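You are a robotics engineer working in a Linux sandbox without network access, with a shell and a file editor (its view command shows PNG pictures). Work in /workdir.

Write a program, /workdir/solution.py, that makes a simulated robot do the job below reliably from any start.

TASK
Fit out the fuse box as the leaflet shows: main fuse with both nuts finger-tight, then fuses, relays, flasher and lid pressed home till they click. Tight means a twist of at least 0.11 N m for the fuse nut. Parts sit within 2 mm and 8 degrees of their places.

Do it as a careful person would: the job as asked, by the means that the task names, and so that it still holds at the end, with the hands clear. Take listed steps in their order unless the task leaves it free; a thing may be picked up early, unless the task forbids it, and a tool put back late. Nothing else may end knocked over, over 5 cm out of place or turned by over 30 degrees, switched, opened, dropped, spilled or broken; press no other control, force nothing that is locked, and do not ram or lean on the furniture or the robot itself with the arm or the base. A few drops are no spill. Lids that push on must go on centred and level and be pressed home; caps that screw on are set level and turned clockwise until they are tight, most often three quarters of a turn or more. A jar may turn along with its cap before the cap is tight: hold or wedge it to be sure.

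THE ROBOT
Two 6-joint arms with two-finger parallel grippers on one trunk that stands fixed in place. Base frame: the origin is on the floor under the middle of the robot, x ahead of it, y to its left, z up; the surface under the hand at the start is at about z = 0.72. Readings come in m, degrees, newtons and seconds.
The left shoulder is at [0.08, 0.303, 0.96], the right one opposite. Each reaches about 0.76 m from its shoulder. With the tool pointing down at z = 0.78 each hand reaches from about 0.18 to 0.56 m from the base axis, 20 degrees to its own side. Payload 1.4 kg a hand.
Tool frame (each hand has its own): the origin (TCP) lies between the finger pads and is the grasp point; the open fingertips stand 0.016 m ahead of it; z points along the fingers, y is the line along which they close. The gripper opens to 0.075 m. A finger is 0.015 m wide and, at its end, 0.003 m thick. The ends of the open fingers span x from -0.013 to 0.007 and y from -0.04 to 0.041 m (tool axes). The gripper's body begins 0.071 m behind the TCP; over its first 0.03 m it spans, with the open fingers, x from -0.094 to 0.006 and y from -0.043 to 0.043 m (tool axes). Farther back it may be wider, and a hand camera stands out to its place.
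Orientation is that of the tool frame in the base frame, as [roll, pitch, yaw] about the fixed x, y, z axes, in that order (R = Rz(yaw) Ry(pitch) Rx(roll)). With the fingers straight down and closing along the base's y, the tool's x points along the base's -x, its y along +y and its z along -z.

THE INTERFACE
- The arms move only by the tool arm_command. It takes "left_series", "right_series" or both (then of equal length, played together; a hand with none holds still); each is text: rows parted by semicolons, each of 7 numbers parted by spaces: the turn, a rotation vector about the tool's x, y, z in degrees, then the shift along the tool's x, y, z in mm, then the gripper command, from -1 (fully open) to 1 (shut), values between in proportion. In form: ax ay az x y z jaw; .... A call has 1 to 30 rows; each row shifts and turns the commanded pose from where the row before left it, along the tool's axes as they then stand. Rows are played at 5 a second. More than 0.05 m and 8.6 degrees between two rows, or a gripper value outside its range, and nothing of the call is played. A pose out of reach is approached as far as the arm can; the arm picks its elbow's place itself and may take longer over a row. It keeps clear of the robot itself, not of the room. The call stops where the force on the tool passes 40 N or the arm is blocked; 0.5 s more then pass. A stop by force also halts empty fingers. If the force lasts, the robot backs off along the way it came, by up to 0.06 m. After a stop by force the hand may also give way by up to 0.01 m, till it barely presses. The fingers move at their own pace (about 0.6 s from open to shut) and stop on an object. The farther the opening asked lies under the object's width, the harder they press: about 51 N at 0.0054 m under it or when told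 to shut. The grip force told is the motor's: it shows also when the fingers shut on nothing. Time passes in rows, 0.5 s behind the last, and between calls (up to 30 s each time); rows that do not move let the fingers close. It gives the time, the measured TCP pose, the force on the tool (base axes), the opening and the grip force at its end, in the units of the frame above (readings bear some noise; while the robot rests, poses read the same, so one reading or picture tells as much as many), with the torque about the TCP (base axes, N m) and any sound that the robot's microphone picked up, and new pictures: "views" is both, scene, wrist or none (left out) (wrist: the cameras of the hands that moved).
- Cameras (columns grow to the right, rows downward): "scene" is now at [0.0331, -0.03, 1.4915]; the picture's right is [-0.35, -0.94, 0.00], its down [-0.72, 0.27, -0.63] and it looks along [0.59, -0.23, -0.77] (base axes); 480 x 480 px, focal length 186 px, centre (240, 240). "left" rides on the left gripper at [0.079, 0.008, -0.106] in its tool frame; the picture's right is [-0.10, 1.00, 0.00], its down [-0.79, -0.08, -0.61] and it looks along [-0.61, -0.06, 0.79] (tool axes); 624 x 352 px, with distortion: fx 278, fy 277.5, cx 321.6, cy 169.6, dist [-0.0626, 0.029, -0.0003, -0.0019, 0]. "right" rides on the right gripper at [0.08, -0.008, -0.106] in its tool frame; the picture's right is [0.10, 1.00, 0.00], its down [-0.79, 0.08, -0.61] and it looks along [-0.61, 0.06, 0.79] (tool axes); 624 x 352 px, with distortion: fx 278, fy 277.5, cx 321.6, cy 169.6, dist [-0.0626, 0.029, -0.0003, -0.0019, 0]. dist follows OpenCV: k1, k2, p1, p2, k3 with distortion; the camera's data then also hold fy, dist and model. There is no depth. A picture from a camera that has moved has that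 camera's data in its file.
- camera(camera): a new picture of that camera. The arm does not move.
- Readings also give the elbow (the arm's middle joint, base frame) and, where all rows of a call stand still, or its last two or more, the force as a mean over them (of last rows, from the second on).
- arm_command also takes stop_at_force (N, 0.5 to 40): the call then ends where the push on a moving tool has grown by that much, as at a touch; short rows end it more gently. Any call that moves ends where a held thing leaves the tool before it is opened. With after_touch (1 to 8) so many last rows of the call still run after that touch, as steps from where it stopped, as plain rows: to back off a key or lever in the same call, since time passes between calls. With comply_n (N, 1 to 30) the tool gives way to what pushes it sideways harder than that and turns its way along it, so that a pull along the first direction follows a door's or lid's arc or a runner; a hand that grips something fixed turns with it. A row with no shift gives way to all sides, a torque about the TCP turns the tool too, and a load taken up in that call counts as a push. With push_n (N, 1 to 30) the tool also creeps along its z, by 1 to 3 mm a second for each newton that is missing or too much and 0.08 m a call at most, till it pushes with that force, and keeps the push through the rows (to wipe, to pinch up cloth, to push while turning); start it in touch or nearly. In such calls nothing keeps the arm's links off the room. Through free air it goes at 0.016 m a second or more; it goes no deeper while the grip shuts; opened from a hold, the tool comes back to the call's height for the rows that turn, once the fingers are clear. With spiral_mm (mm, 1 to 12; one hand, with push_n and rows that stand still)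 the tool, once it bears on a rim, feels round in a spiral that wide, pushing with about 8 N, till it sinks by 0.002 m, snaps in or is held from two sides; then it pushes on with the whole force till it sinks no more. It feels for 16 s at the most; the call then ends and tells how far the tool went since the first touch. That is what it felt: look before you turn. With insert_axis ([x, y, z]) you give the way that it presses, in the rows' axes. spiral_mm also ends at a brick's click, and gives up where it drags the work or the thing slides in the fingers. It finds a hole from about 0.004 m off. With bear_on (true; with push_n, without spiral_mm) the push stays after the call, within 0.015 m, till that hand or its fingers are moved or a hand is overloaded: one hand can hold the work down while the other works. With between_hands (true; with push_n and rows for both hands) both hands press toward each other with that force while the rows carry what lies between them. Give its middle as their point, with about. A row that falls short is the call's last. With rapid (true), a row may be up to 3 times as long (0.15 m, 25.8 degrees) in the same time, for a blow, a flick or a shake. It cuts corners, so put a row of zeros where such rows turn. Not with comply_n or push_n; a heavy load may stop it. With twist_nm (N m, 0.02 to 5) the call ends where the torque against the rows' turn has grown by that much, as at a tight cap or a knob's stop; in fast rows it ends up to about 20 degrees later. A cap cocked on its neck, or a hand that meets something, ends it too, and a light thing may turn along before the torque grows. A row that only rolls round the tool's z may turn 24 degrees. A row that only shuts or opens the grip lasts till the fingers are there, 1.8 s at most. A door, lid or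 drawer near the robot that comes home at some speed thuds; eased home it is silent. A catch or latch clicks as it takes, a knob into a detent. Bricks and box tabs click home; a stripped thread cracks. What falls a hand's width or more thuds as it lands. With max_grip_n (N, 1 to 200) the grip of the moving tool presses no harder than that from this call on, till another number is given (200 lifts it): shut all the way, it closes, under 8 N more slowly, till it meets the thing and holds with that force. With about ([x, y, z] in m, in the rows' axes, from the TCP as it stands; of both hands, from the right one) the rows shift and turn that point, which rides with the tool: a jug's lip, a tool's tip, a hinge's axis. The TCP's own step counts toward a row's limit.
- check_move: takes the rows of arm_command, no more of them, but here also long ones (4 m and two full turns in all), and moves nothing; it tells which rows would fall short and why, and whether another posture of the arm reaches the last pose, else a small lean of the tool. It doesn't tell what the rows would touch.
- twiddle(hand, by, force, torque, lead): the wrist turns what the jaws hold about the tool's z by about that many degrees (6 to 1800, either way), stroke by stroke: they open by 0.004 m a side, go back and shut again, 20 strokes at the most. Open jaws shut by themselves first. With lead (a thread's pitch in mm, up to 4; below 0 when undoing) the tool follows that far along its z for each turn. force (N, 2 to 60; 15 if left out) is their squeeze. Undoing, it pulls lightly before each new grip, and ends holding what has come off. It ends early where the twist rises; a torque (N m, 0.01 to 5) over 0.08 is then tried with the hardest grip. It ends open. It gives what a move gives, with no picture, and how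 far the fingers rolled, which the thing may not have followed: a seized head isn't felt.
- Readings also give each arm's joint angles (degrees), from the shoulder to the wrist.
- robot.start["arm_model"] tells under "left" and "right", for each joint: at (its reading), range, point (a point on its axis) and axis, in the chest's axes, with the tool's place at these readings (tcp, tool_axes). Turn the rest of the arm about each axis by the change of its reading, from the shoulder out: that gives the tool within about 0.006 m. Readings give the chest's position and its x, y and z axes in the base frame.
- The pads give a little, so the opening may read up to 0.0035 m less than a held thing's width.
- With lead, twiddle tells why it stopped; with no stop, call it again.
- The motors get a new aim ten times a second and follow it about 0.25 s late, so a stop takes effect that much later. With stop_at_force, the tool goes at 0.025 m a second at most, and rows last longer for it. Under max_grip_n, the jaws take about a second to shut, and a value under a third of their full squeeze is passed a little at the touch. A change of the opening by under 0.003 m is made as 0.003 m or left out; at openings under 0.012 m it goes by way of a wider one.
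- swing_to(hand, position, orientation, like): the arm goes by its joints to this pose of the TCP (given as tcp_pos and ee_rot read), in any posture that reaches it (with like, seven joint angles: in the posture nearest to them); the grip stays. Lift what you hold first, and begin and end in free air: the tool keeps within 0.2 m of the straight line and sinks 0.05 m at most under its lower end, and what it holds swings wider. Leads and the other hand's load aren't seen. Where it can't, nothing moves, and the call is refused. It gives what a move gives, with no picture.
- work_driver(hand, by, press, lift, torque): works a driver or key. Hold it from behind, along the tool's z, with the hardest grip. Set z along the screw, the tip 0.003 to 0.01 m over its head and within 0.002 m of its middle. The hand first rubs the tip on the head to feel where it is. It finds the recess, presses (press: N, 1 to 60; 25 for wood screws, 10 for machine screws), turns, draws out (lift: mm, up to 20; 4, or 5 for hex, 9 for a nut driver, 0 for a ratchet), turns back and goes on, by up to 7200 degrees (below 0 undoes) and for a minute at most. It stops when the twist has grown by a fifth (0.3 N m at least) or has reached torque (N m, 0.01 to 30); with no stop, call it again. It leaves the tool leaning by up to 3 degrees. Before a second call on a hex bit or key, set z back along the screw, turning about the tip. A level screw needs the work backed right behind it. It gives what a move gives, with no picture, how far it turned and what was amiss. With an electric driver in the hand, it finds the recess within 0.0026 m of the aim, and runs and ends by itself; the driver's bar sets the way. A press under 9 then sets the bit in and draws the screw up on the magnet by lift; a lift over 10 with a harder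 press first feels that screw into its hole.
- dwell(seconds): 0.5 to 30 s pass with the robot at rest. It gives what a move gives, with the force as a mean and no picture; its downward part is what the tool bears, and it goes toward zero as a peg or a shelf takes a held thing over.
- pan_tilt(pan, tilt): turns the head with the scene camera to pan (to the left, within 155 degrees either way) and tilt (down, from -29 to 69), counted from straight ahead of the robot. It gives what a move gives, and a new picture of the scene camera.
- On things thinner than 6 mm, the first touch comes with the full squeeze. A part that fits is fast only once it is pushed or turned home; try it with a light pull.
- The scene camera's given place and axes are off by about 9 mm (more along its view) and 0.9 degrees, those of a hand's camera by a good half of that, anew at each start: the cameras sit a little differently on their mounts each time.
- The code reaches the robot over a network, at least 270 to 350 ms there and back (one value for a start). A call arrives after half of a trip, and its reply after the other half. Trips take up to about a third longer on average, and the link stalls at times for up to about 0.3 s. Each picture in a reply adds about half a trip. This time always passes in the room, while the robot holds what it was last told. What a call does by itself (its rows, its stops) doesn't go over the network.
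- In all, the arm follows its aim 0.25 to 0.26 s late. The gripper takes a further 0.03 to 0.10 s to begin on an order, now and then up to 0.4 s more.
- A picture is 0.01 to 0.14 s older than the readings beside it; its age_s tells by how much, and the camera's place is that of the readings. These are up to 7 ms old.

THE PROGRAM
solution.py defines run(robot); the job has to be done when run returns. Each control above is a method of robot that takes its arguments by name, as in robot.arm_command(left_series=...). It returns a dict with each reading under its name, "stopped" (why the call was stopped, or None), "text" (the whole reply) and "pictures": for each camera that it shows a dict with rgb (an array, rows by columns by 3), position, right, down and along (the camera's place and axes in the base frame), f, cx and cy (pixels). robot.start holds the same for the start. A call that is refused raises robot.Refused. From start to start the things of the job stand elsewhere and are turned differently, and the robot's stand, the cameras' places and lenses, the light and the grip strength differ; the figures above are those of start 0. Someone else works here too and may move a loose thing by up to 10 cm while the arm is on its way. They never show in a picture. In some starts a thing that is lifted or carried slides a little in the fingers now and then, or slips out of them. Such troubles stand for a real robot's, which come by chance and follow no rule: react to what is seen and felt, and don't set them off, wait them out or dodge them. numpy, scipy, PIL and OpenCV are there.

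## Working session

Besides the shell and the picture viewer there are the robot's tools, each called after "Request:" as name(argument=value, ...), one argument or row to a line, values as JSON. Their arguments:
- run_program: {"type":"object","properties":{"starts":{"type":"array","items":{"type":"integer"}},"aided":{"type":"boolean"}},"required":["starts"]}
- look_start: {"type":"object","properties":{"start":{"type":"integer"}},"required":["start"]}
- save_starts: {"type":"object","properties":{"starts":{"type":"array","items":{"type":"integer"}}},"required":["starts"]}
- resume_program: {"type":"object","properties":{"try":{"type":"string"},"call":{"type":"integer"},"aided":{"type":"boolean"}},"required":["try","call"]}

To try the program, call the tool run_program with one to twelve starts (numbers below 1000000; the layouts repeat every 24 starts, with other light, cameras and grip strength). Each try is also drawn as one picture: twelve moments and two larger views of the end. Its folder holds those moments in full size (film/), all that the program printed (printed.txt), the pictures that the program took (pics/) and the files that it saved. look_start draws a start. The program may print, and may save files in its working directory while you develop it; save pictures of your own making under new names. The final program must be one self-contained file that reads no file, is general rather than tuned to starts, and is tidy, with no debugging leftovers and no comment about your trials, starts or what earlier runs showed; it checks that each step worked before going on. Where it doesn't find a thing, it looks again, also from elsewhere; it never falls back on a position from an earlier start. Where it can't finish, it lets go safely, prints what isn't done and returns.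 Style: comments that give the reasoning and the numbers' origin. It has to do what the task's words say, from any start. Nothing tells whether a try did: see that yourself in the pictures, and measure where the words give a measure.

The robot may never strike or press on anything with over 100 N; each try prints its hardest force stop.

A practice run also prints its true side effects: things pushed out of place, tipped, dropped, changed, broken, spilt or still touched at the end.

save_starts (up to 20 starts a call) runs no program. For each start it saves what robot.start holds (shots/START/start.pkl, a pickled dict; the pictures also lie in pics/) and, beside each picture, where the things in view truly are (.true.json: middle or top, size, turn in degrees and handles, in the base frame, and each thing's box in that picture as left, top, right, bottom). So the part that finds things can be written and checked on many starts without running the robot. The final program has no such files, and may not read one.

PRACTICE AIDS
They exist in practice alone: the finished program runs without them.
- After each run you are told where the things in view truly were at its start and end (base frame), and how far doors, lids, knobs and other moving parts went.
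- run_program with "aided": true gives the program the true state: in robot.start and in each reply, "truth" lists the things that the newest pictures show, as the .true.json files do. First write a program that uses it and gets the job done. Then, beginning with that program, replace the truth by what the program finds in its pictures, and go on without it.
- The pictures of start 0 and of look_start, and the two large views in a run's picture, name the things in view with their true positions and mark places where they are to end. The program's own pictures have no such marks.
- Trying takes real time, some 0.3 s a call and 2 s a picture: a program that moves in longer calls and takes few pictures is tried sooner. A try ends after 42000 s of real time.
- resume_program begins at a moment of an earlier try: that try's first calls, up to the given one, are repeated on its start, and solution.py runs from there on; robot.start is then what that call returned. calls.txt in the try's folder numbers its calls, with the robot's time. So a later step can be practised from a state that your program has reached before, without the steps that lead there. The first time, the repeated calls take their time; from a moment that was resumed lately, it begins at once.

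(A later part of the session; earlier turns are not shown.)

```bash
cd /workdir && cat src/s5_room.py src/s8_work.py
```

```text
# ---------------------------------------------------------------- moving about the bench

PLATE = brick((-100, -520, 820), (150, 520, 905), None)      # the part of the robot that carries the arms
GUARD = brick((-100, -520, 795), (178, 520, 930), None)      # the controller stops a hand that enters this


def bounds(body, T):
    """A body at the pose T as an obstacle: the pose of its middle and its half size."""
    low, high = body.corners.min(0), body.corners.max(0)
    return T @ pose((low + high) / 2), (high - low) / 2


def clearances(T, points, radii, solids):
    """For each of the poses T, the least room between the points that ride on it and the solids."""
    room = np.full(len(T), 0.05, np.float32)
    world = points @ T[:, :3, :3].transpose(0, 2, 1).astype(np.float32) + T[:, None, :3, 3].astype(np.float32)
    low, high = world.min((0, 1)) - 0.1, world.max((0, 1)) + 0.1
    for S, half in solids:
        extent = np.abs(S[:3, :3]) @ half
        if (S[:3, 3] + extent < low).any() or (S[:3, 3] - extent > high).any():
            continue
        outside = np.abs((world - S[:3, 3].astype(np.float32)) @ S[:3, :3].astype(np.float32)) - half.astype(np.float32)
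        inside = np.minimum(np.maximum(np.maximum(outside[..., 0], outside[..., 1]), outside[..., 2]), 0)
        np.maximum(outside, 0, out=outside)
        room = np.minimum(room, (np.sqrt(np.einsum("npd,npd->np", outside, outside)) + inside - radii).min(1))
    return room


class Room:
    """What is known of the bench, and the moves that keep clear of it."""

    def __init__(self, robot):
        self.robot = robot
        self.hands = [Hand(robot, "left"), Hand(robot, "right")]
        self.bench = 0.72           # as the task gives it, until the pictures tell it better
        self.box = self.leaflet = None
        self.parts = parts_list()

    def nearest_first(self, point):
        return sorted(self.hands, key=lambda hand: np.linalg.norm(hand.shoulder - point))

    def other(self, hand):
        return self.hands[hand is self.hands[0]]

    def bodies(self, without=()):
        """The known things, each as a convex body and its pose."""
        if self.leaflet is None:        # until the bench is known, keep high and in front
            bodies = [(brick((235, -400, -30), (500, 600, 300), None), self.box), (brick((-600, -900, -30), (600, 900, 35), None), self.box)]
        else:                           # another leaflet stands left of ours
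            bodies = [(body, self.box) for body in [CASE, FLANGES, BLOCK, NEIGHBOUR] + BOLTS + POSTS]
            bodies += [(LEAFLET, self.leaflet), (LEAFLET, self.leaflet @ shift(0.0, 0.74))]
        held = [hand.load for hand in self.hands]
        bodies += [(body, part.T) for part in self.parts if part.T is not None and part not in [*without, *held] for body in part.kind.shape.solids]
        return bodies + [(GUARD, np.eye(4))]

    def solids(self, without=()):
        return [bounds(body, T) for body, T in self.bodies(without)]

    def room(self, hand, T, opening=None, without=(), floor=True):
        """Clearance of the gripper, and of what it holds, at each of the poses T."""
        points, radii = gripper_points(round(hand.opening if opening is None else opening, 3))
        if hand.load is not None and hand.load not in without:
            skin = apply(hand.grip, hand.load.kind.shape.edges[0, ::3]).astype(np.float32)
            points, radii = np.vstack([points, skin]), np.r_[radii, np.zeros(len(skin), np.float32)]
        T = np.reshape(T, (-1, 4, 4))
        room = clearances(T, points, radii, self.solids(without))
        if floor:
            room = np.minimum(room, (T[:, 2, :3] @ points.T + T[:, 2, 3:] - radii).min(1) - self.bench)
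        return room

    def first_clear(self, hand, T, cost, needed, elbow=BENT, **options):
        """The postures for the poses T that are in reach and clear of things, cheapest first."""
        q = hand.postures(T, elbow)
        fine = np.flatnonzero(~np.isnan(q[:, 0]))
        fine = fine[np.argsort(cost(q)[fine])]
        for first in range(0, len(fine), 16):
            some = fine[first:first + 16]
            yield from q[some[self.room(hand, T[some], **options) > needed]]

    def route(self, hand, goal, start=None):
        """A joint path to the posture `goal` that keeps 20 mm from everything where it can."""
        start = hand.q if start is None else start
        ends = hand.tool([start, goal])
        needed = min(20 * MM, self.room(hand, ends).min()) - 2 * MM
        best = None
        for rise in (0.0, 0.03, 0.06, 0.1, 0.15):
            stops = [start]
            for T in ends:
                up = max(0.0, ends[:, 2, 3].min() + rise - T[2, 3])
                for inward in (0.0, 0.4, 1.0):       # a stretched arm can rise only by drawing in
                    q = hand.postures(pose(up * (UP - inward * unit((T[:3, 3] - hand.shoulder) * (1, 1, 0)))) @ T, STRETCHED, DEG)
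                    if up > 0 and not np.isnan(q[0]):
                        stops.append(q)
                        break
            path = [q for a, b in zip(stops, stops[1:] + [goal]) for q in hand.arc(b, a)]
            halves = [(a + b) / 2 for a, b in zip([start] + path, path)]
            room = self.room(hand, hand.tool(path + halves)).min()
            if best is None or room > best[0]:
                best = room, path
            if room > needed:
                break
        if best[0] < min(needed, 4 * MM):
            raise Trouble("no clear way for the %s arm" % hand.side)
        return best[1]

    def travel(self, hand, goal, alone=True):
        if alone:
            self.park(self.other(hand))
        hand.follow(self.route(hand, goal))

    def park(self, hand):
        """Out to the side, where the hand is in the way of neither the other one nor the head."""
        side = np.sign(hand.shoulder[1])
        goal = hand.solve(pose((0.26, side * 0.42, self.bench + 0.23), attitudes(side * 30 * DEG)))
        if np.abs(goal - hand.q).max() > 4 * DEG:
            hand.follow(hand.arc(goal) if self.box is None else self.route(hand, goal))

    def view_poses(self, hand, target, distance, lean, roll, side=0.0, off=20 * DEG):
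        """Tool poses that show `target` from `distance`, `off` away from the fingers' direction."""
        R = attitudes(heading(target - hand.shoulder), lean, roll, side)
        sight = R @ [-np.sin(off), 0, np.cos(off)]
        return poses(target - sight * distance[:, None] - R @ hand.eye[:3, 3], R), sight

    def view_posture(self, hand, target, near, needed=25 * MM, way=-UP):
        """A posture that shows `target` from about the distance `near`, looking along `way`; or None."""
        distance, lean, roll, side = combinations(near * np.array([1, 1.15, 1.3, 1.5, 1.8]), np.arange(-30, 56, 5) * DEG,
                                                  np.arange(-90, 91, 30) * DEG, np.array([-15, 0, 15]) * DEG)
        T, sight = self.view_poses(hand, target, distance, lean, roll, side)
        cost = np.log(distance / np.clip(sight @ way, 0.05, 1) ** 2) + 0.05 * np.abs(roll) + 0.2 * np.abs(side)
        return next(self.first_clear(hand, T, lambda q: cost + 0.1 * np.abs(q[:, 5] - hand.q[5]), needed), None)

    def look(self, hand):
        hand.play([hand.command], views="wrist")       # the arm creeps on for a moment after a move
        return hand.view(hand.reply["pictures"][hand.side])

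    def picture(self, hand, posture):
        """A view from a posture.  If the arm stops short, the view is as good for being known."""
        try:
            self.travel(hand, posture)
        except Trouble as trouble:
            log('picture:', trouble, hand.reply['text'][-300:])  #DBG
        return self.look(hand)

    def pictures(self, targets, near):
        """Views of points, each given with the way to look along it.  One hand does its share first."""
        views = []
        for hand in sorted(self.hands, key=lambda hand: abs(hand.tool()[1, 3])):
            own = [(point, way) for point, way in targets if self.nearest_first(point)[0] is hand]
            while own:
                point, way = own.pop(int(np.argmin([np.linalg.norm(point - hand.tool()[:3, 3]) for point, _ in own])))
                posture = self.view_posture(hand, point, near, way=way)
                if posture is not None:
                    views.append(self.picture(hand, posture))
        return views

    # -- finding the box, and calibrating the arms on it

    def scene(self, pan=0.0, tilt=55.0):
        view = View(self.robot.pan_tilt(pan=pan, tilt=tilt)["pictures"]["scene"])
        keep_view(view)  #DBG
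        return view

    def sight(self, hand, view):
        """Measures the box's marks in a picture, for the calibration."""
        seen = sight_box(view, self.box, loose=True) if len(hand.sightings) > 3 else None
        if seen is None:
            seen = sight_box(view, search_marks(view, self.box), loose=True)
        if seen is not None:
            view.rgb = view.free = None
            hand.sightings.append(view)
        return seen

    def find_box(self):
        for pan in (0.0, -20.0, 20.0):
            for box in box_candidates(self.scene(pan), self.bench):
                self.box = box
                hand = self.nearest_first(box[:3, 3])[0]
                posture = self.view_posture(hand, box[:3, 3], 0.28, 48 * MM)
                seen = None if posture is None else self.sight(hand, self.picture(hand, posture))
                if seen is not None:
                    self.box = calibrate([hand], box, self.bench)
                    return
                self.park(hand)
        raise Trouble("the fuse box was not found")

    def study_box(self, hand, count=12):
        """Looks at the box from postures that differ as much as the arm allows."""
        target = self.box[:3, 3]
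        distance, lean, roll, side = combinations([0.21, 0.26, 0.31], np.arange(-30, 46, 7.5) * DEG,
                                                  np.arange(-100, 101, 25) * DEG, np.arange(-30, 31, 15) * DEG)
        T, sight = self.view_poses(hand, target, distance, lean, roll, side)
        steep = sight[:, 2] < -0.6
        if not hand.sightings:
            self.sight(hand, self.picture(hand, self.view_posture(hand, target, 0.28, 48 * MM)))
            self.box = calibrate([hand], self.box, self.bench)
        options = np.array(list(self.first_clear(hand, T[steep], lambda q: q[:, 0], 45 * MM)))
        weights = np.array([1, 1, 1, 1, 1, 0.5])
        chosen = [hand.q]
        while len(chosen) < count:
            chosen.append(options[np.linalg.norm((options[:, None] - chosen) * weights, axis=2).min(1).argmax()])
        chosen = chosen[1:]
        while chosen:
            posture = chosen.pop(int(np.argmin([np.linalg.norm(q - hand.q) for q in chosen])))
            if self.sight(hand, self.picture(hand, posture)) is not None and len(hand.sightings) in (2, 4, 7):
                calibrate([hand], self.box, self.bench)
        self.box = calibrate(self.hands, self.box, self.bench)


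# ---------------------------------------------------------------- handling

DRAG_PUSH = 4.0         # N; well over what the joints' friction makes uncertain
AWKWARD = 5.0           # a grip that costs more than this is a last resort


class Handler(Planner):
    def shut(self, hand, width):
        """Closes the fingers; tells whether they hold something of this width.  The pads give by up to 3.5 mm."""
        hand.jaw = 1.0
        hand.play([hand.command] * 3)
        log('shut', hand.side, hand.opening, '%.4f' % width)  #DBG
        return width - 3.5 * MM < hand.opening < width + 2 * MM

    def lower(self, hand, T, within=0.5 * MM):
        """Brings the fingers down until they or their load touch, at about the pose T."""
        way = hand.lever((0, 0, TIP))[1]
        hand.settle(pose(way / way[2] * 2 * MM) @ T, within=within, scale=(1, 1, 0.5))
        hand.dip(2 * MM, 1.2)

    def withdraw(self, hand, distance=0.04):
        """Straight up at first, to get clear of the neighbours; a stretched arm has to draw in as well."""
        start = hand.tool()
        for rise in (0.4 * distance, 0.15 * distance, 0.0):
            corner, end = shift(z=rise) @ start, backed(shift(z=rise) @ start, distance - rise)
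            if not np.isnan(hand.postures(np.array([corner, end]), STRETCHED - 3 * DEG, 1.5 * DEG)).any():
                return hand.follow(hand.line(corner) + hand.line(end, start=hand.solve(corner, STRETCHED - 4 * DEG, DEG)))
        hand.follow(hand.arc(hand.q + np.array([0, -6, 6, 0, 0, 0]) * DEG))        # the shoulder up, the elbow in

    def approach(self, hand, part, G):
        """Brings the hand to 35 mm from the pose G in the part's frame, and makes sure that the part is there."""
        self.travel(hand, hand.solve(backed(part.T @ G, 0.035)))
        if not self.locate(part, self.look(hand)) and not part.doubted:
            part.doubted = True        # if it is found here again, it was only glare
            raise Trouble("the %s is not where it was" % part.name)

    def close_in(self, hand, part, G):
        hand.go(backed(part.T @ G, 8 * MM))
        hand.settle(backed(part.T @ G, 8 * MM), within=1.5 * MM)
        self.locate(part, self.look(hand), read=False)

    def drag(self, part, hand, G, move):
        log('DRAG', part.name, hand.side, move / MM, hand.solve(part.T @ G) / DEG, (part.T @ G)[2, :3])  #DBG
        hand.set_opening(0.0)
        start = part.T
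        self.approach(hand, part, G)
        G = inv(part.T) @ pose((part.T - start)[:3, 3]) @ start @ G        # how it is turned does not matter
        self.close_in(hand, part, G)
        self.lower(hand, part.T @ G, 1 * MM)
        hand.follow(hand.line(pose(move) @ hand.tool(), 5 * MM), learn=False, push=DRAG_PUSH)
        log('dragged', hand.force); shot(hand.view(), [(part.kind.shape, pose(move) @ part.T)], 'dragged', size=150)  #DBG
        part.T = pose(move) @ part.T
        self.withdraw(hand)
        self.search_again(part)

    def pick(self, hand, part, grip, opening, twist=0.0):
        log('PICK', part.name, hand.side, grip.up, grip.G[:3, 1], '%.0f %.0f' % (grip.lean / DEG, twist / DEG), '%.4f %.4f' % (grip.depth, opening))  #DBG
        hand.set_opening(opening)
        G = pose(R=rot(grip.up * twist)) @ grip.G
        planned = part.T @ G
        self.approach(hand, part, G)
        if part.kind.name == "flasher" and abs(grip.up[2]) < 0.5:        # it may have rolled, which does not matter to the grip
            roll = turn(z=heading(part.kind.up(part.T)) - heading(grip.up))
            G, grip = roll @ G, Grip(part.kind, roll[:3, :3] @ grip.up, roll[:3, :3] @ grip.G[:3, 1], grip.lean, grip.depth, grip.out)
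        if (np.abs(between(planned, part.T @ G)) > np.array([15, 15, 15, 30, 30, 30]) * U6).any():
            raise Trouble("the %s lies otherwise than it seemed" % part.name)
        self.close_in(hand, part, G)
        if grip.touch:
            self.lower(hand, part.T @ G)
        else:
            hand.settle(part.T @ G, scale=(1, 1, 0.7))
        if not self.shut(hand, grip.width):
            hand.set_opening(opening)
            raise Trouble("the fingers missed the " + part.name)
        grasp = inv(hand.tool()) @ part.T @ pose(R=rot(grip.up * twist))
        hand.load, hand.grip, part.doubted = part, inv(grip.G), False
        hand.grip[0, 3] = grasp[0, 3]
        if not grip.touch:
            hand.grip[2, 3] = grasp[2, 3]
        self.withdraw(hand)
        self.in_hand(hand)

    def lay(self, hand, P):
        part, T = hand.load, P @ inv(hand.grip)
        log('LAY', part.name, P[:3, 3], part.kind.up(P))  #DBG
        self.travel(hand, hand.solve(shift(z=0.03) @ T))
        hand.go(shift(z=4 * MM) @ T)
        hand.check_load()
        self.lower(hand, T, 1.2 * MM)
        part.T = pose((hand.tool() @ hand.grip - P)[:3, 3] * (1, 1, 0)) @ P
        hand.set_opening(hand.opening + 0.012)
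        hand.load = None
        self.withdraw(hand)

    def hand_over(self, giver, fitting):
        taker, part = self.other(giver), giver.load
        P, grip = self.meeting(giver, taker, fitting)
        if P is None:
            raise Trouble("no handover was found for the " + part.name)
        log('MEET', P[:3, 3], (P @ inv(giver.grip))[:3, 2], (P @ grip.G)[:3, 2], grip.G[:3, 1], '%.0f' % (grip.lean / DEG))  #DBG
        self.travel(giver, giver.solve(P @ inv(giver.grip)))
        self.in_hand(giver)
        taker.set_opening(grip.width + 0.01)
        P = giver.tool() @ giver.grip
        self.travel(taker, taker.solve(P @ grip.G @ shift(z=-0.05)), alone=False)
        taker.go(P @ grip.G @ shift(z=-0.02))
        taker.settle(P @ grip.G @ shift(z=-0.02), within=1.5 * MM)
        view = self.look(taker)
        Q = read_print(part.kind, self.trace_held(part.kind, P, view, (2, 2, 2, 1, 1, 1), view.tool[:3, :3]), [view])
        if np.linalg.norm(between(P, Q)[3:]) > 30 * DEG:
            giver.grip = inv(giver.tool()) @ Q
            raise Trouble("the %s is held the wrong way round" % part.name)
        taker.go(Q @ grip.G @ shift(z=-3 * MM))
        taker.settle(Q @ grip.G)
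        if not self.shut(taker, grip.width):
            taker.set_opening(grip.width + 0.01)
            raise Trouble("the %s hand missed the %s" % (taker.side, part.name))
        giver.set_opening(giver.opening + 0.012)
        taker.play([taker.command])
        taker.load, taker.grip, giver.load = part, inv(grip.G), None
        taker.grip[[0, 2], 3] = (inv(taker.tool()) @ Q)[[0, 2], 3]
        giver.go(giver.tool() @ shift(z=-0.05))
        self.in_hand(taker, (1.5, 0.3, 1.5, 1, 2, 1))

    def improve(self, part, fitting, limit):
        """Lifts a part to a better place; drags it if the best grip costs more than `limit`."""
        options, fetches = [], self.fetches(part)
        dragging = None if fetches and fetches[0][0] < limit else self.dragging(part)
        if dragging is not None:
            return self.drag(part, *dragging)
        for hand in self.hands:
            for cost, _, grip, twist, opening in [option for option in fetches if option[1] is hand][:4]:
                options.append((cost + self.staging(part, hand, grip.G, fitting)[0], hand, grip, opening, twist))
        if not options:
            raise Trouble("no grip can lift the " + part.name)
        _, hand, grip, opening, twist = min(options, key=lambda option: option[0])
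        self.pick(hand, part, grip, opening, twist)
        self.put_down(hand, fitting)

    def bring(self, part):
        """Gets the part into a hand that can fit it."""
        for slack, limit in [(0.7, AWKWARD)] * 3 + [(2.0, np.inf)] * 3:
            fitting = self.fitting_grips(part, slack)
            if not fitting:
                raise Trouble("no grip can fit the " + part.name)
            way = self.direct(part, fitting)
            if way is not None:
                hand, grip, opening = way
                self.pick(hand, part, grip, opening)
                if grip.up[2] > 0.5:
                    return hand
                self.hand_over(hand, self.fitting_grips(part, slack + 0.5))
                return self.other(hand)
            self.improve(part, fitting, limit)
        raise Trouble("the %s could not be brought to its seat" % part.name)

    def put_down(self, hand, fitting):
        P = self.staging(hand.load, hand, inv(hand.grip), fitting)[1]
        if P is None:
            raise Trouble("there is no place for the " + hand.load.name)
        self.lay(hand, P)
```

```bash
cd /workdir && cat src/s7_plan.py src/s9_fit.py
```

```text
# ---------------------------------------------------------------- planning
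# Most parts lie on their side, and no one grip both lifts them and fits them.  So one hand picks the
# part with its head sticking out, and the other takes it by the head.  A part that lies badly for
# this is first moved to a better place.

RELEASE = 5 * MM        # the fingers open by this much to let go of a fitted part
THREAD = 7.5 * MM       # a nut that rests on its stud is this far above its seat: six turns of an M8 thread
PITCH = 1.25 * MM
NUT_OPENING = 19 * MM   # 2 mm a side beyond its corners
NUT_LIFT = 10 * MM      # the fingers turn back this much higher


def backed(T, distance):
    """Tool poses drawn back, half upward and half along the fingers."""
    way = UP - T[..., :3, 2]
    return poses(T[..., :3, 3] + distance * way / np.linalg.norm(way, axis=-1, keepdims=True), T[..., :3, :3])


def strain(hand, q):
    """A cost for postures near the joints' limits or with a straight elbow; NaN when out of reach."""
    margin = np.minimum(q - hand.limits[:, 0], hand.limits[:, 1] - q).min(-1)
    return np.clip(1 - margin / (20 * DEG), 0, None) + 2 * np.clip(1 - (q[..., 2] - STRETCHED) / (35 * DEG), 0, None)


def gripper_gap(A, a, B, b):
    """The room between two grippers at the poses A and B with the openings a and b, fingertips aside."""
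    (ours, our_radii), (theirs, their_radii) = gripper_points(round(a, 3)), gripper_points(round(b, 3))
    ours, our_radii = apply(inv(B) @ A, ours[our_radii > 0]), our_radii[our_radii > 0]
    return min((cKDTree(theirs[their_radii == r]).query(ours, distance_upper_bound=0.15)[0] - our_radii).min() - r
               for r in np.unique(their_radii)[1:])


@functools.lru_cache(maxsize=1)
def meeting_places():
    """Random poses low over the bench between the arms, among which a handover is sought."""
    places = np.random.default_rng(0).uniform([0.26, -0.12, 0.79], [0.40, 0.12, 0.89], (20000, 3))
    return poses(places, Rotation.random(len(places), random_state=0).as_matrix())


class Planner(Finder):
    def seating(self, hand, part, G, width):
        """The best of the part's equal seats for a hand that holds it by G: cost, pose in the box frame."""
        seats = part.seat @ part.kind.turns
        lift = shift(z=THREAD * (part.kind.name == "nut"))      # a nut is gripped anew as it goes down
        T = self.box @ seats @ G
        cost = strain(hand, hand.postures(T, STRETCHED + 6 * DEG)) + strain(hand, hand.postures(shift(z=part.kind.entry + 0.012) @ T, STRETCHED))
        cost += 0.3 * (1 + T[:, :3, 0] @ self.box[:3, 0])        # from the front the camera sees most marks
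        for k in np.argsort(cost)[:(cost < 9).sum()]:
            if self.room(hand, lift @ T[k], width + RELEASE, [part])[0] > 0.5 * MM:
                return cost[k], seats[k]
        return np.inf, None

    def fitting_grips(self, part, slack=0.7):
        """The hands and grips that can fit the part, from the best to those that cost `slack` more."""
        options = [(self.seating(hand, part, grip.G, grip.width)[0] + abs(grip.lean) / (25 * DEG) + (grip.width > 20 * MM) * 0.5, hand, grip)
                   for hand in self.hands for grip in part.kind.top_grips]
        options.sort(key=lambda option: option[0])
        return [option for option in options if option[0] < min(options[0][0] + slack, np.inf)]

    def ways(self, part, up, fitting):
        """The hands and grips that can start the part to its seat when it lies with `up` upward."""
        if up[2] > 0.5:
            return fitting
        ways = []
        for grip in part.kind.side_grips(up) if up[2] > -0.5 and not part.kind.flat else ():
            for hand in self.hands:
                costs = (cost for cost, taker, top in fitting
                         if taker is not hand and gripper_gap(grip.G, grip.width + 0.012, top.G, top.width + 0.01) > 8 * MM)
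                ways += [(cost + abs(grip.lean) / (40 * DEG), hand, grip) for cost in itertools.islice(costs, 1)]
        return ways

    def grasp_cost(self, hand, part, T, grip, elbow=BENT):
        """Cost of closing the fingers at the pose T, and the opening to come with."""
        cost = strain(hand, hand.postures(T, elbow)) + 0 * strain(hand, hand.postures(backed(T, 0.035), STRETCHED))
        if cost < 9:
            way = np.array([backed(T, d) for d in (1.5 * MM, 8 * MM, 20 * MM, 35 * MM)])
            for k, spare in enumerate((16 * MM, 10 * MM, 6 * MM)):
                opening = min(grip.width + spare, FULL_OPENING)
                room = self.room(hand, way, opening, [part] if part.kind.name != "lid" else [], floor=False).min()
                if room > 0.5 * MM and self.room(hand, way[0], opening, [part])[0] > 0:
                    return cost + 0.5 * k + np.clip(1.5 - room / (2 * MM), 0, None), opening
        return np.inf, None

    def direct(self, part, fitting):
        """A hand, grip and opening with which the part can go from where it lies to its seat."""
        options = [(cost + extra, hand, grip, opening) for cost, hand, grip in self.ways(part, part.kind.up(part.T), fitting)
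                   for extra, opening in [self.grasp_cost(hand, part, part.T @ grip.G, grip)] if extra < 2.5]
        return min(options, key=lambda option: option[0])[1:] if options else None

    def fetches(self, part):
        """Hands, grips, twists and openings that can lift the part, best first.  Where no grip is in
        reach, the fingers come twisted against the part and turn it as they close."""
        up, options = part.kind.up(part.T), []
        for twists in ([0], [-12, 12], [-25, 25], [-38, 38]):
            for hand, grip, twist in itertools.product(self.hands, part.kind.any_grips(up), np.array(twists) * DEG):
                T = part.T @ pose(R=rot(up * twist)) @ grip.G
                extra, opening = self.grasp_cost(hand, part, T, grip, STRETCHED)
                if extra < 9:
                    cost = extra + abs(grip.lean) / (30 * DEG) + 3 * (1 - grip.depth / part.kind.deepest(up)) + 0.7 * abs(grip.G[2, 1])
                    options.append((cost + abs(twist) / (15 * DEG), hand, grip, twist, opening))
            if options:
                return sorted(options, key=lambda option: option[0])
        return []

    def dragging(self, part):
        """How a fingertip on its top can drag a part away from walls, and toward the middle of an arm's
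        reach: the hand, the tool's pose in the part's frame, and the shift.  None if it cannot."""
        skin, lengths, drags = part.kind.shape.edges[0, ::2].astype(np.float32), np.arange(0, 0.101, 0.005), []
        for way in [rot(UP * angle) @ X for angle in np.arange(0, 360, 15) * DEG]:
            T = poses(part.T[:3, 3] + np.outer(lengths, way), part.T[:3, :3])
            room = clearances(T, skin, 0 * skin[:, 0], self.solids([part]))
            reach = np.min([np.linalg.norm((T[:, :3, 3] - hand.shoulder)[:, :2], axis=1) for hand in self.hands], 0)
            cost = np.clip([(reach - 0.62) / 0.015, (0.28 - T[:, 0, 3]) / 0.015, (0.02 - room) / 0.005], 0, None).sum(0) + lengths / 0.06
            cost[np.cumsum(room < min(room[0], 3 * MM) - 1 * MM) > 0] = np.inf
            k = 2 + cost[2:].argmin()
            if cost[k] < np.inf:
                drags.append((cost[k], lengths[k] * way))
        for _, move in sorted(drags, key=lambda drag: drag[0])[:6]:
            cost, hand, T = min([self.pressing(hand, part, move) for hand in self.hands], key=lambda option: option[0])
            if cost < np.inf:
                return hand, inv(part.T) @ T, move
        return None

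    def pressing(self, hand, part, move):
        """Cost, hand and tool pose for dragging a part by `move` with the shut fingers."""
        body, up = part.kind.shape.solids[part.kind.name == "lid"].corners, part.kind.up(part.T)
        top = apply(part.T, body[body @ up > (body @ up).max() - 0.3 * MM])
        spots = top.mean(0) + np.vstack([share * (top - top.mean(0)) for share in (0.15, 0.6)][part.kind.name == "lid":])
        k, lean, roll, side = combinations(np.arange(len(spots)), np.arange(-40, 63, 4) * DEG, np.arange(-90, 91, 30) * DEG, np.array([-25, 0, 25]) * DEG)
        R = attitudes(heading(part.T[:3, 3] - hand.shoulder), lean, roll, side)
        edge = np.c_[-np.tanh(8 * R[:, 2, :2]) * (6.5 * MM, 3 * MM), np.full(len(R), TIP)]        # where the fingertips bear
        T = poses(spots[k] - np.einsum("nij,nj->ni", R, edge), R)
        off = (spots - top.mean(0)) / np.linalg.norm(top - top.mean(0), axis=1).max()
        cost = (2 * np.linalg.norm(off, axis=1) + off @ unit(move))[k]        # pressed at its front, a tall part tips over
        cost += strain(hand, hand.postures(T, STRETCHED)) + 0 * strain(hand, hand.postures(backed(T, 0.035), STRETCHED)) + 4 * (1 + R[:, 2, 2])
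        fine = np.argsort(cost)[:min(400, (cost < 99).sum())]
        for first in range(0, len(fine), 16):
            some = fine[first:first + 16]
            for i in some[self.room(hand, T[some], 0.0, [part]) > 0]:
                way = np.array([pose(share * move) @ T[i] for share in (0.25, 0.5, 0.75, 1.0)] + [backed(T[i], 0.035)])
                if not np.isnan(hand.postures(way, STRETCHED - 2 * DEG)).any() and self.room(hand, way, 0.0, [part]).min() > 0:
                    return cost[i], hand, T[i]
        return np.inf, hand, None

    def free_places(self, part):
        """Places on the bench with room for the part and the fingers, and a cost for each."""
        places = grid(np.arange(0.26, 0.56, 0.02), np.arange(-0.34, 0.35, 0.02), self.bench).reshape(-1, 3)
        radius = np.linalg.norm(part.kind.shape.corners[:, :2], axis=1).max() if part.kind.flat else part.kind.shape.high[2] * 2
        solids = self.solids([part])
        room = np.min([np.linalg.norm(np.clip(np.abs(apply(inv(S), places + (0, 0, 0.004))) - half, 0, None), axis=1) for S, half in solids], 0) - radius
        cost = np.clip(1 - room / 0.04, 0, None) * 2 + np.linalg.norm(places[:, :2] - (0.32, 0), axis=1) * 3
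        keep = np.flatnonzero(room > (-0.03 if part.kind.name == "lid" else 0.008))
        keep = keep[np.argsort(cost[keep])[:70]]
        return places[keep], cost[keep]

    def staging(self, part, hand, G, fitting):
        """Where a hand that holds the part by G best lays it down: cost and pose.

        Best is a pose from which it can go to its seat.  A part that lies on a wrong face is laid
        on a better one if the grip allows.
        """
        kind, (places, crowded) = part.kind, self.free_places(part)
        k, yaw = combinations(np.arange(len(places)), np.arange(0, 360, 15) * DEG)
        now, options = kind.up(part.T), []
        for up in [now] + [np.cross(G[:3, 1], now).round(6) * sign for sign in (1, -1)]:
            if G[:3, 2] @ up > -0.6 or kind.up(pose(R=np.array([up] * 3))) @ up < 0.99:
                continue
            P = kind.resting(up, places[k, 0], places[k, 1], yaw, self.bench)
            cost = crowded[k] + strain(hand, hand.postures(P @ G, STRETCHED + 8 * DEG)) + 2.0 * (up @ now < 0.9)
            P, cost = P[cost < 9], cost[cost < 9]
            stuck = 8.0 - 3 * (up[2] if kind.flat else -abs(up[2])) + 8 * np.linalg.norm(P[:, :2, 3] - (0.32, 0), axis=1)
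            options += [(c, T, None) for c, T in zip(cost + stuck, P)]
            for way in self.ways(part, up, fitting)[:12]:
                total = cost + way[0] - fitting[0][0] + 2 * strain(way[1], way[1].postures(P @ way[2].G))
                options += [(total[i], P[i], way) for i in np.argsort(total)[:40] if total[i] < 20]
        options.sort(key=lambda option: option[0])
        for cost, P, way in options[:150]:
            if self.can_lay(part, hand, P, G) and (way is None or self.grasp_cost(way[1], part, P @ way[2].G, way[2])[0] < 1.5):
                return cost, P
        return np.inf, None

    def can_lay(self, part, hand, P, G):
        skin = part.kind.shape.edges[0].astype(np.float32)
        opening = np.ptp(part.kind.body.corners @ G[:3, 1]) + 0.012
        return (clearances(P[None], skin, np.zeros(len(skin), np.float32), self.solids([part]))[0] > 8 * MM
                and self.room(hand, shift(z=1.5 * MM) @ P @ G, opening, [part])[0] > 0
                and self.room(hand, P @ G, opening, [part], floor=False)[0] > 5 * MM
                and not np.isnan(hand.postures(shift(z=0.03) @ P @ G, STRETCHED)[0]))

    def meeting(self, giver, taker, fitting):
        """A pose in the air for the part that `giver` holds, and the grip by which `taker` takes it."""
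        A, best = inv(giver.grip), (np.inf, None, None)
        places = meeting_places()
        cost = strain(giver, giver.postures(places @ A)) + 3 * (places[:, 2, 3] - 0.79)
        places, cost = places[cost < 9], cost[cost < 9]
        for extra, hand, grip in fitting:
            if hand is taker and extra < best[0] and gripper_gap(A, giver.opening + 0.012, grip.G, grip.width + 0.01) > 6 * MM:
                away = grip.G @ shift(z=-0.05)
                total = extra + cost + strain(taker, taker.postures(places @ grip.G)) + 0.5 * strain(taker, taker.postures(places @ away, STRETCHED))
                for k in np.argsort(total)[:30]:
                    if total[k] < best[0] and min(self.room(giver, places[k] @ np.array([A, A @ shift(z=-0.05)])).min(),
                                                  self.room(taker, places[k] @ np.array([grip.G, away]), 0.04).min()) > 0.02:
                        best = total[k], places[k], grip
        return best[1:]

    def stroke(self, hand, part, height):
        """The longest clockwise stroke of a nut at `height` above its seat: tool poses 5 degrees apart.

        The main fuse's body stands 12 mm from the stud, so that a finger can pass it only above its top.
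        The open fingers need room only where they come down and where they let go.
        """
        turns = poses((0, 0, height), Rotation.from_rotvec(np.outer(np.arange(0, -540, -5) * DEG, Z)).as_matrix())
        best = 0, None
        for lean, depth in itertools.product((0, 10, -10, 20, -20, 30, 40), (5.5 * MM, 4 * MM)):
            T = self.box @ part.seat @ turns @ Grip(part.kind, Z, Y, lean * DEG, depth).G
            fine = ~np.isnan(hand.postures(T, STRETCHED + 6 * DEG)[:, 0] + hand.postures(shift(z=NUT_LIFT) @ T, STRETCHED)[:, 0])
            ends = fine.copy()
            if fine.any():
                ends[fine], fine[fine] = [self.room(hand, T[fine], opening, [part]) > 0.3 * MM for opening in (NUT_OPENING, 13 * MM)]
            for a, b in np.flatnonzero(np.diff(np.r_[0, fine, 0])).reshape(-1, 2):
                free = a + np.flatnonzero(ends[a:b])
                if len(free):
                    span = min(free[-1] - free[0], 50)
                    value = ((span + 3) // 12 * 12 + 0.2 * span) * (1 - abs(lean) / 150) * (depth / (5.5 * MM)) ** 0.7
                    if value > best[0]:        # each grip turns the nut to the nearest flat: only whole sixths of a turn count
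                        length = min(span, (span + 3) // 12 * 12) or span
                        first = free[np.abs(free - (free[0] + free[-1] - length) / 2).argmin()]
                        best = value, T[first:free[np.abs(free - first - length).argmin()] + 1]
        return best[1]


# ---------------------------------------------------------------- fitting

# Where a part does not go in, it is tried this far (mm) from where it seems to belong.  The slots take
# a part from about 1 mm off along x, and 1.7 mm along y.
PROBES = [(0, 0), (0, 0), (1.3, 0), (-1.3, 0), (0, 1.5), (0, -1.5), (2.6, 0), (-2.6, 0)]
FORCES = (5.0, 12.0, 20.0, 27.0, 32.0)        # push fits go home at 5 to 25 N; the arm stops at 40
NUT_GRIP = 30.0        # with this squeeze the fingers slip over a nut's corners at 0.2 N m or more


def say(trouble):
    return log('TROUBLE', trouble)  #DBG
    print("Trouble: %s." % trouble)


class Fitter(Handler):
    def height(self, hand, seat):
        """How far the held part is above its seat, by the box's marks."""
        view = self.look(hand)
        hand.check_load()
        P = inv(self.box_in(view) @ seat) @ view.tool @ hand.grip
        log('at', apply(inv(hand.box), (view.tool @ hand.grip)[:3, 3]) / MM - seat[:3, 3] / MM, rotvec(P[:3, :3]) / DEG, hand.force, hand.heard); shot(view, [(hand.load.kind.shape, view.tool @ hand.grip)], 'at')  #DBG
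        return P[2, 3]

    def set_down(self, hand, seat, margin):
        """Steers the held part by the box's marks to `margin` above the box, and lowers it until it touches."""
        kind = hand.load.kind
        foot = apply(hand.grip, (0, 0, kind.shape.low[2]))
        way, above = hand.lever(foot)[1], shift(z=kind.entry) @ seat @ inv(hand.grip)
        hand.go(shift(z=margin + 2 * MM) @ hand.box @ above, learn=False)
        hand.settle(lambda view: pose(way / way[2] * margin) @ self.box_in(view) @ above, foot, margin / 4, scale=(1, 1, 0.5))
        hand.dip(1.3 * margin, 2.0)

    def gauge(self, hand, height):
        """The held part stands on the box, and so should be at its height of entry.  One camera cannot tell
        how far along its line of sight the part is, so that is where the error lies."""
        ray = hand.grip[:3, 3] - hand.eye[:3, 3]
        hand.grip[:3, 3] += ray * np.clip(hand.load.kind.entry - height, -5 * MM, 5 * MM) / (hand.tool()[2, :3] @ ray)
        log('gauge %.1f' % ((hand.load.kind.entry - height) / MM), hand.grip[:3, 3] / MM)  #DBG

    def push_in(self, hand, seat):
        """Presses the held part down for as long as it gives way.  Returns whether it went home, and its height."""
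        kind, height = hand.load.kind, self.height(hand, seat)
        loose, rest = kind.name in ("main", "nut"), THREAD * (kind.name == "nut")
        for force in (3.0, 3.0, 5.0) if loose else FORCES:
            if force > 12 and height > kind.entry - 1.2 * MM:        # it has not found its slot
                break
            hand.press(shift(z=-np.clip(height - rest, 0, 3 * MM)) @ hand.tool(), apply(hand.grip, (0, 0, kind.shape.low[2])), -force * UP)
            log('pressed', force, hand.force)  #DBG
            hand.ease()
            height = self.height(hand, seat)
            if height < rest + 2.5 * MM if loose else "snap" in hand.heard or "click" in hand.heard:
                return True, height
        return False, height

    def insert(self, hand, part):
        """Takes the held part to its seat and presses it home, or sets a nut on its stud."""
        kind, seat = part.kind, self.seating(hand, part, inv(hand.grip), hand.opening)[1]
        if seat is None:
            raise Trouble("the %s is badly held" % part.name)
        self.travel(hand, hand.solve(shift(z=kind.entry + 0.012) @ self.box @ seat @ inv(hand.grip)))
        self.in_hand(hand)
        hand.box, hand.heard = self.box, ""
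        checkpoint(self, 'above ' + part.name)  #DBG
        if not kind.flat:        # a handover leaves some 2 mm of doubt: set it down beside its slot first
            self.set_down(hand, shift(y=-3.7 * MM) @ seat, 4.5 * MM)
            self.gauge(hand, self.height(hand, seat))
        for dx, dy in PROBES:
            self.set_down(hand, shift(dx * MM, dy * MM) @ seat, 2 * MM)
            home, height = self.push_in(hand, seat)
            if home:
                break
            if height < 0.3 * kind.entry:
                raise Trouble("the %s did not click" % part.name)
            if kind.name != "lid":
                self.in_hand(hand)
                self.gauge(hand, self.height(hand, seat))
        else:
            raise Trouble("the %s did not go in" % part.name)
        hand.set_opening(hand.opening + RELEASE)
        hand.load, part.T, part.fitted = None, self.box @ shift(z=THREAD * (kind.name == "nut")) @ seat, True
        self.withdraw(hand, 0.03)
        shot(hand.view(), [(kind.shape, part.T)], 'done')  #DBG

    def turn_nut(self, hand, path, step):
        """Grips the nut at the first pose and turns it to the last, `step` poses at a time.  Tells whether
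        it held still, so that its corners began to prise the fingers open."""
        hand.settle(shift(z=0.6 * NUT_LIFT) @ path[0], within=1.5 * MM)
        hand.settle(lambda view: self.box_in(view) @ inv(self.box) @ path[0], within=0.9 * MM)
        hand.jaw = 1.0
        hand.play([hand.command] * 4, max_grip_n=NUT_GRIP)
        if not 10.5 * MM < hand.opening < 15.5 * MM:
            raise Trouble("the fingers missed the nut")
        least = hand.opening
        for k in range(1, len(path), step):
            postures = [hand.solve(T) for T in path[k:k + step]]
            hand.follow(postures, learn=False, push=2.0)
            least, lag = min(least, hand.opening), postures[-1][5] - hand.q[5]
            log('  turn', k * 5, '%.4f' % hand.opening, '%.2f' % (lag / DEG), hand.force, hand.heard)  #DBG
            if hand.opening > least + 0.6 * MM and lag > 0.7 * DEG:
                return True
        return False

    def screw(self, part):
        """Runs a nut down its stud, stroke by stroke, until it has twice in a row withstood the fingers."""
        hand, held = self.fitting_grips(part)[0][1], 0
        hand.box = self.box
        while held < 2:
            if part.turned > 11 * 2 * np.pi:
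                raise Trouble("the %s does not tighten" % part.name)
            height = max(0.0, THREAD - PITCH * part.turned / (2 * np.pi))
            path = self.stroke(hand, part, height)
            if path is None:
                raise Trouble("the %s cannot be turned" % part.name)
            log('stroke %.0f' % (part.turned / DEG), len(path) * 5 - 5, hand.solve(path[0]) / DEG, hand.solve(path[-1]) / DEG)  #DBG
            part.T = self.box @ shift(z=height) @ part.seat
            hand.set_opening(NUT_OPENING)
            if np.linalg.norm((hand.tool() - path[0])[:3, 3]) > 0.05:
                self.travel(hand, hand.solve(shift(z=NUT_LIFT) @ path[0]))
            self.turn_back(hand, shift(z=NUT_LIFT) @ path[0])
            stuck = self.turn_nut(hand, path, 3 if height < 1.5 * MM else 12)
            held = held + 1 if stuck else 0
            part.turned += 0 if stuck else max(1, round((len(path) - 1) / 12)) * 60 * DEG
        hand.set_opening(NUT_OPENING)
        hand.play([hand.command], max_grip_n=200)
        part.T = self.box @ part.seat
        self.withdraw(hand, 0.03)

    def turn_back(self, hand, T):
        """Lifts the fingertips to their place in T and turns the tool about them."""
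        tip = apply(T, (0, 0, TIP))
        start, end = hand.solve(pose(tip - apply(hand.tool(), (0, 0, TIP))) @ hand.tool()), hand.solve(T)
        hand.follow([hand.solve(pose(tip, hand.tool(q)[:3, :3]) @ shift(z=-TIP)) for q in [start] + hand.arc(end, start)])

    def recover(self):
        """After a mishap: hands clear, and what they hold back on the bench."""
        for hand in self.hands:
            hand.play([hand.q.copy()], max_grip_n=200)
            if hand.load is not None:
                hand.load.T = hand.tool() @ hand.grip
            if not hand.holding():
                if hand.load is not None:
                    hand.load.T[2, 3], hand.load = self.bench, None
                hand.set_opening(hand.opening + RELEASE * (hand.jaw == 1))
        for hand in sorted(self.hands, key=lambda hand: hand.load is not None):
            if self.room(hand, hand.tool())[0] < 0.015:
                self.withdraw(hand)
            elif np.linalg.norm((hand.tool() - self.other(hand).tool())[:3, 3]) < 0.06:
                hand.go(hand.tool() @ shift(z=-0.05))
        for hand in self.hands:
            if hand.load is not None:
                self.put_down(hand, self.fitting_grips(hand.load))

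    def persist(self, step, part, tries):
        """Takes a step with a part; after a mishap it looks for the part and tries anew."""
        for attempt in range(tries):
            try:
                if attempt:
                    self.recover()
                if not part.fitted and (attempt or part.T is None):
                    self.search_again(part)
                if part.T is None:
                    print("The %s was not found." % part.name)
                    break
                return step(part)
            except (Trouble, self.robot.Refused) as trouble:
                say(trouble)
                checkpoint(self, 'trouble')  #DBG
        self.clear_hands()

    def clear_hands(self):
        for _ in range(3):
            try:
                self.recover()
                for hand in sorted(self.hands, key=lambda hand: -abs(hand.tool()[1, 3])):
                    self.park(hand)
                return
            except (Trouble, self.robot.Refused) as trouble:
                say(trouble)

    def gather(self, part):
        """Moves a part nearer now if the ones that are fitted before it would stand in the way."""
        for limit in (AWKWARD, AWKWARD, np.inf):
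            later = copy.copy(self)
            later.parts = [copy.copy(other) for other in self.parts[:self.parts.index(part)]] + self.parts[self.parts.index(part):]
            for other in later.parts[:self.parts.index(part)]:
                other.T = self.box @ other.seat
            if apply(inv(self.box), part.T[:3, 3])[0] < 0 or any(option[0] < AWKWARD for option in later.fetches(part)):
                return
            self.improve(part, self.fitting_grips(part), limit)

    def fit(self, part):
        if not part.fitted:
            self.insert(self.bring(part), part)
        if part.kind.name == "nut":
            self.screw(part)
        part.done = True
        log('RESULT', part.name); checkpoint(self, 'done ' + part.name)  #DBG

    def prepare(self):
        for hand in self.hands:
            self.park(hand)
        self.find_box()
        for hand in self.nearest_first(self.box[:3, 3]):
            self.study_box(hand)
        checkpoint(self, 'calibrated')  #DBG
        self.search(self.parts)
        checkpoint(self, 'found')  #DBG

    def fit_all(self):
        """Follows the leaflet.  Nuts go only onto the main fuse, and the lid only onto a finished box."""
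        main, lid = self.parts[0], self.parts[-1]
        for part in self.parts[1:-1]:
            if part.T is not None and not part.fitted:
                self.persist(self.gather, part, 2)
        checkpoint(self, 'gathered')  #DBG
        for part in 2 * self.parts:
            before = self.parts[:-1] if part is lid else [main] * (part.kind.name == "nut")
            if not part.done and all(other.done for other in before):
                self.persist(self.fit, part, 5)


def run(robot):
    fitter = Fitter(robot)
    try:
        fitter.prepare()
        fitter.fit_all()
    except (Trouble, robot.Refused) as trouble:
        say(trouble)
    if fitter.box is not None:
        fitter.clear_hands()
    missing = [part.name for part in fitter.parts if not part.done]
    print("Not done: " + ", ".join(missing) if missing else "The fuse box is fitted out.")
```

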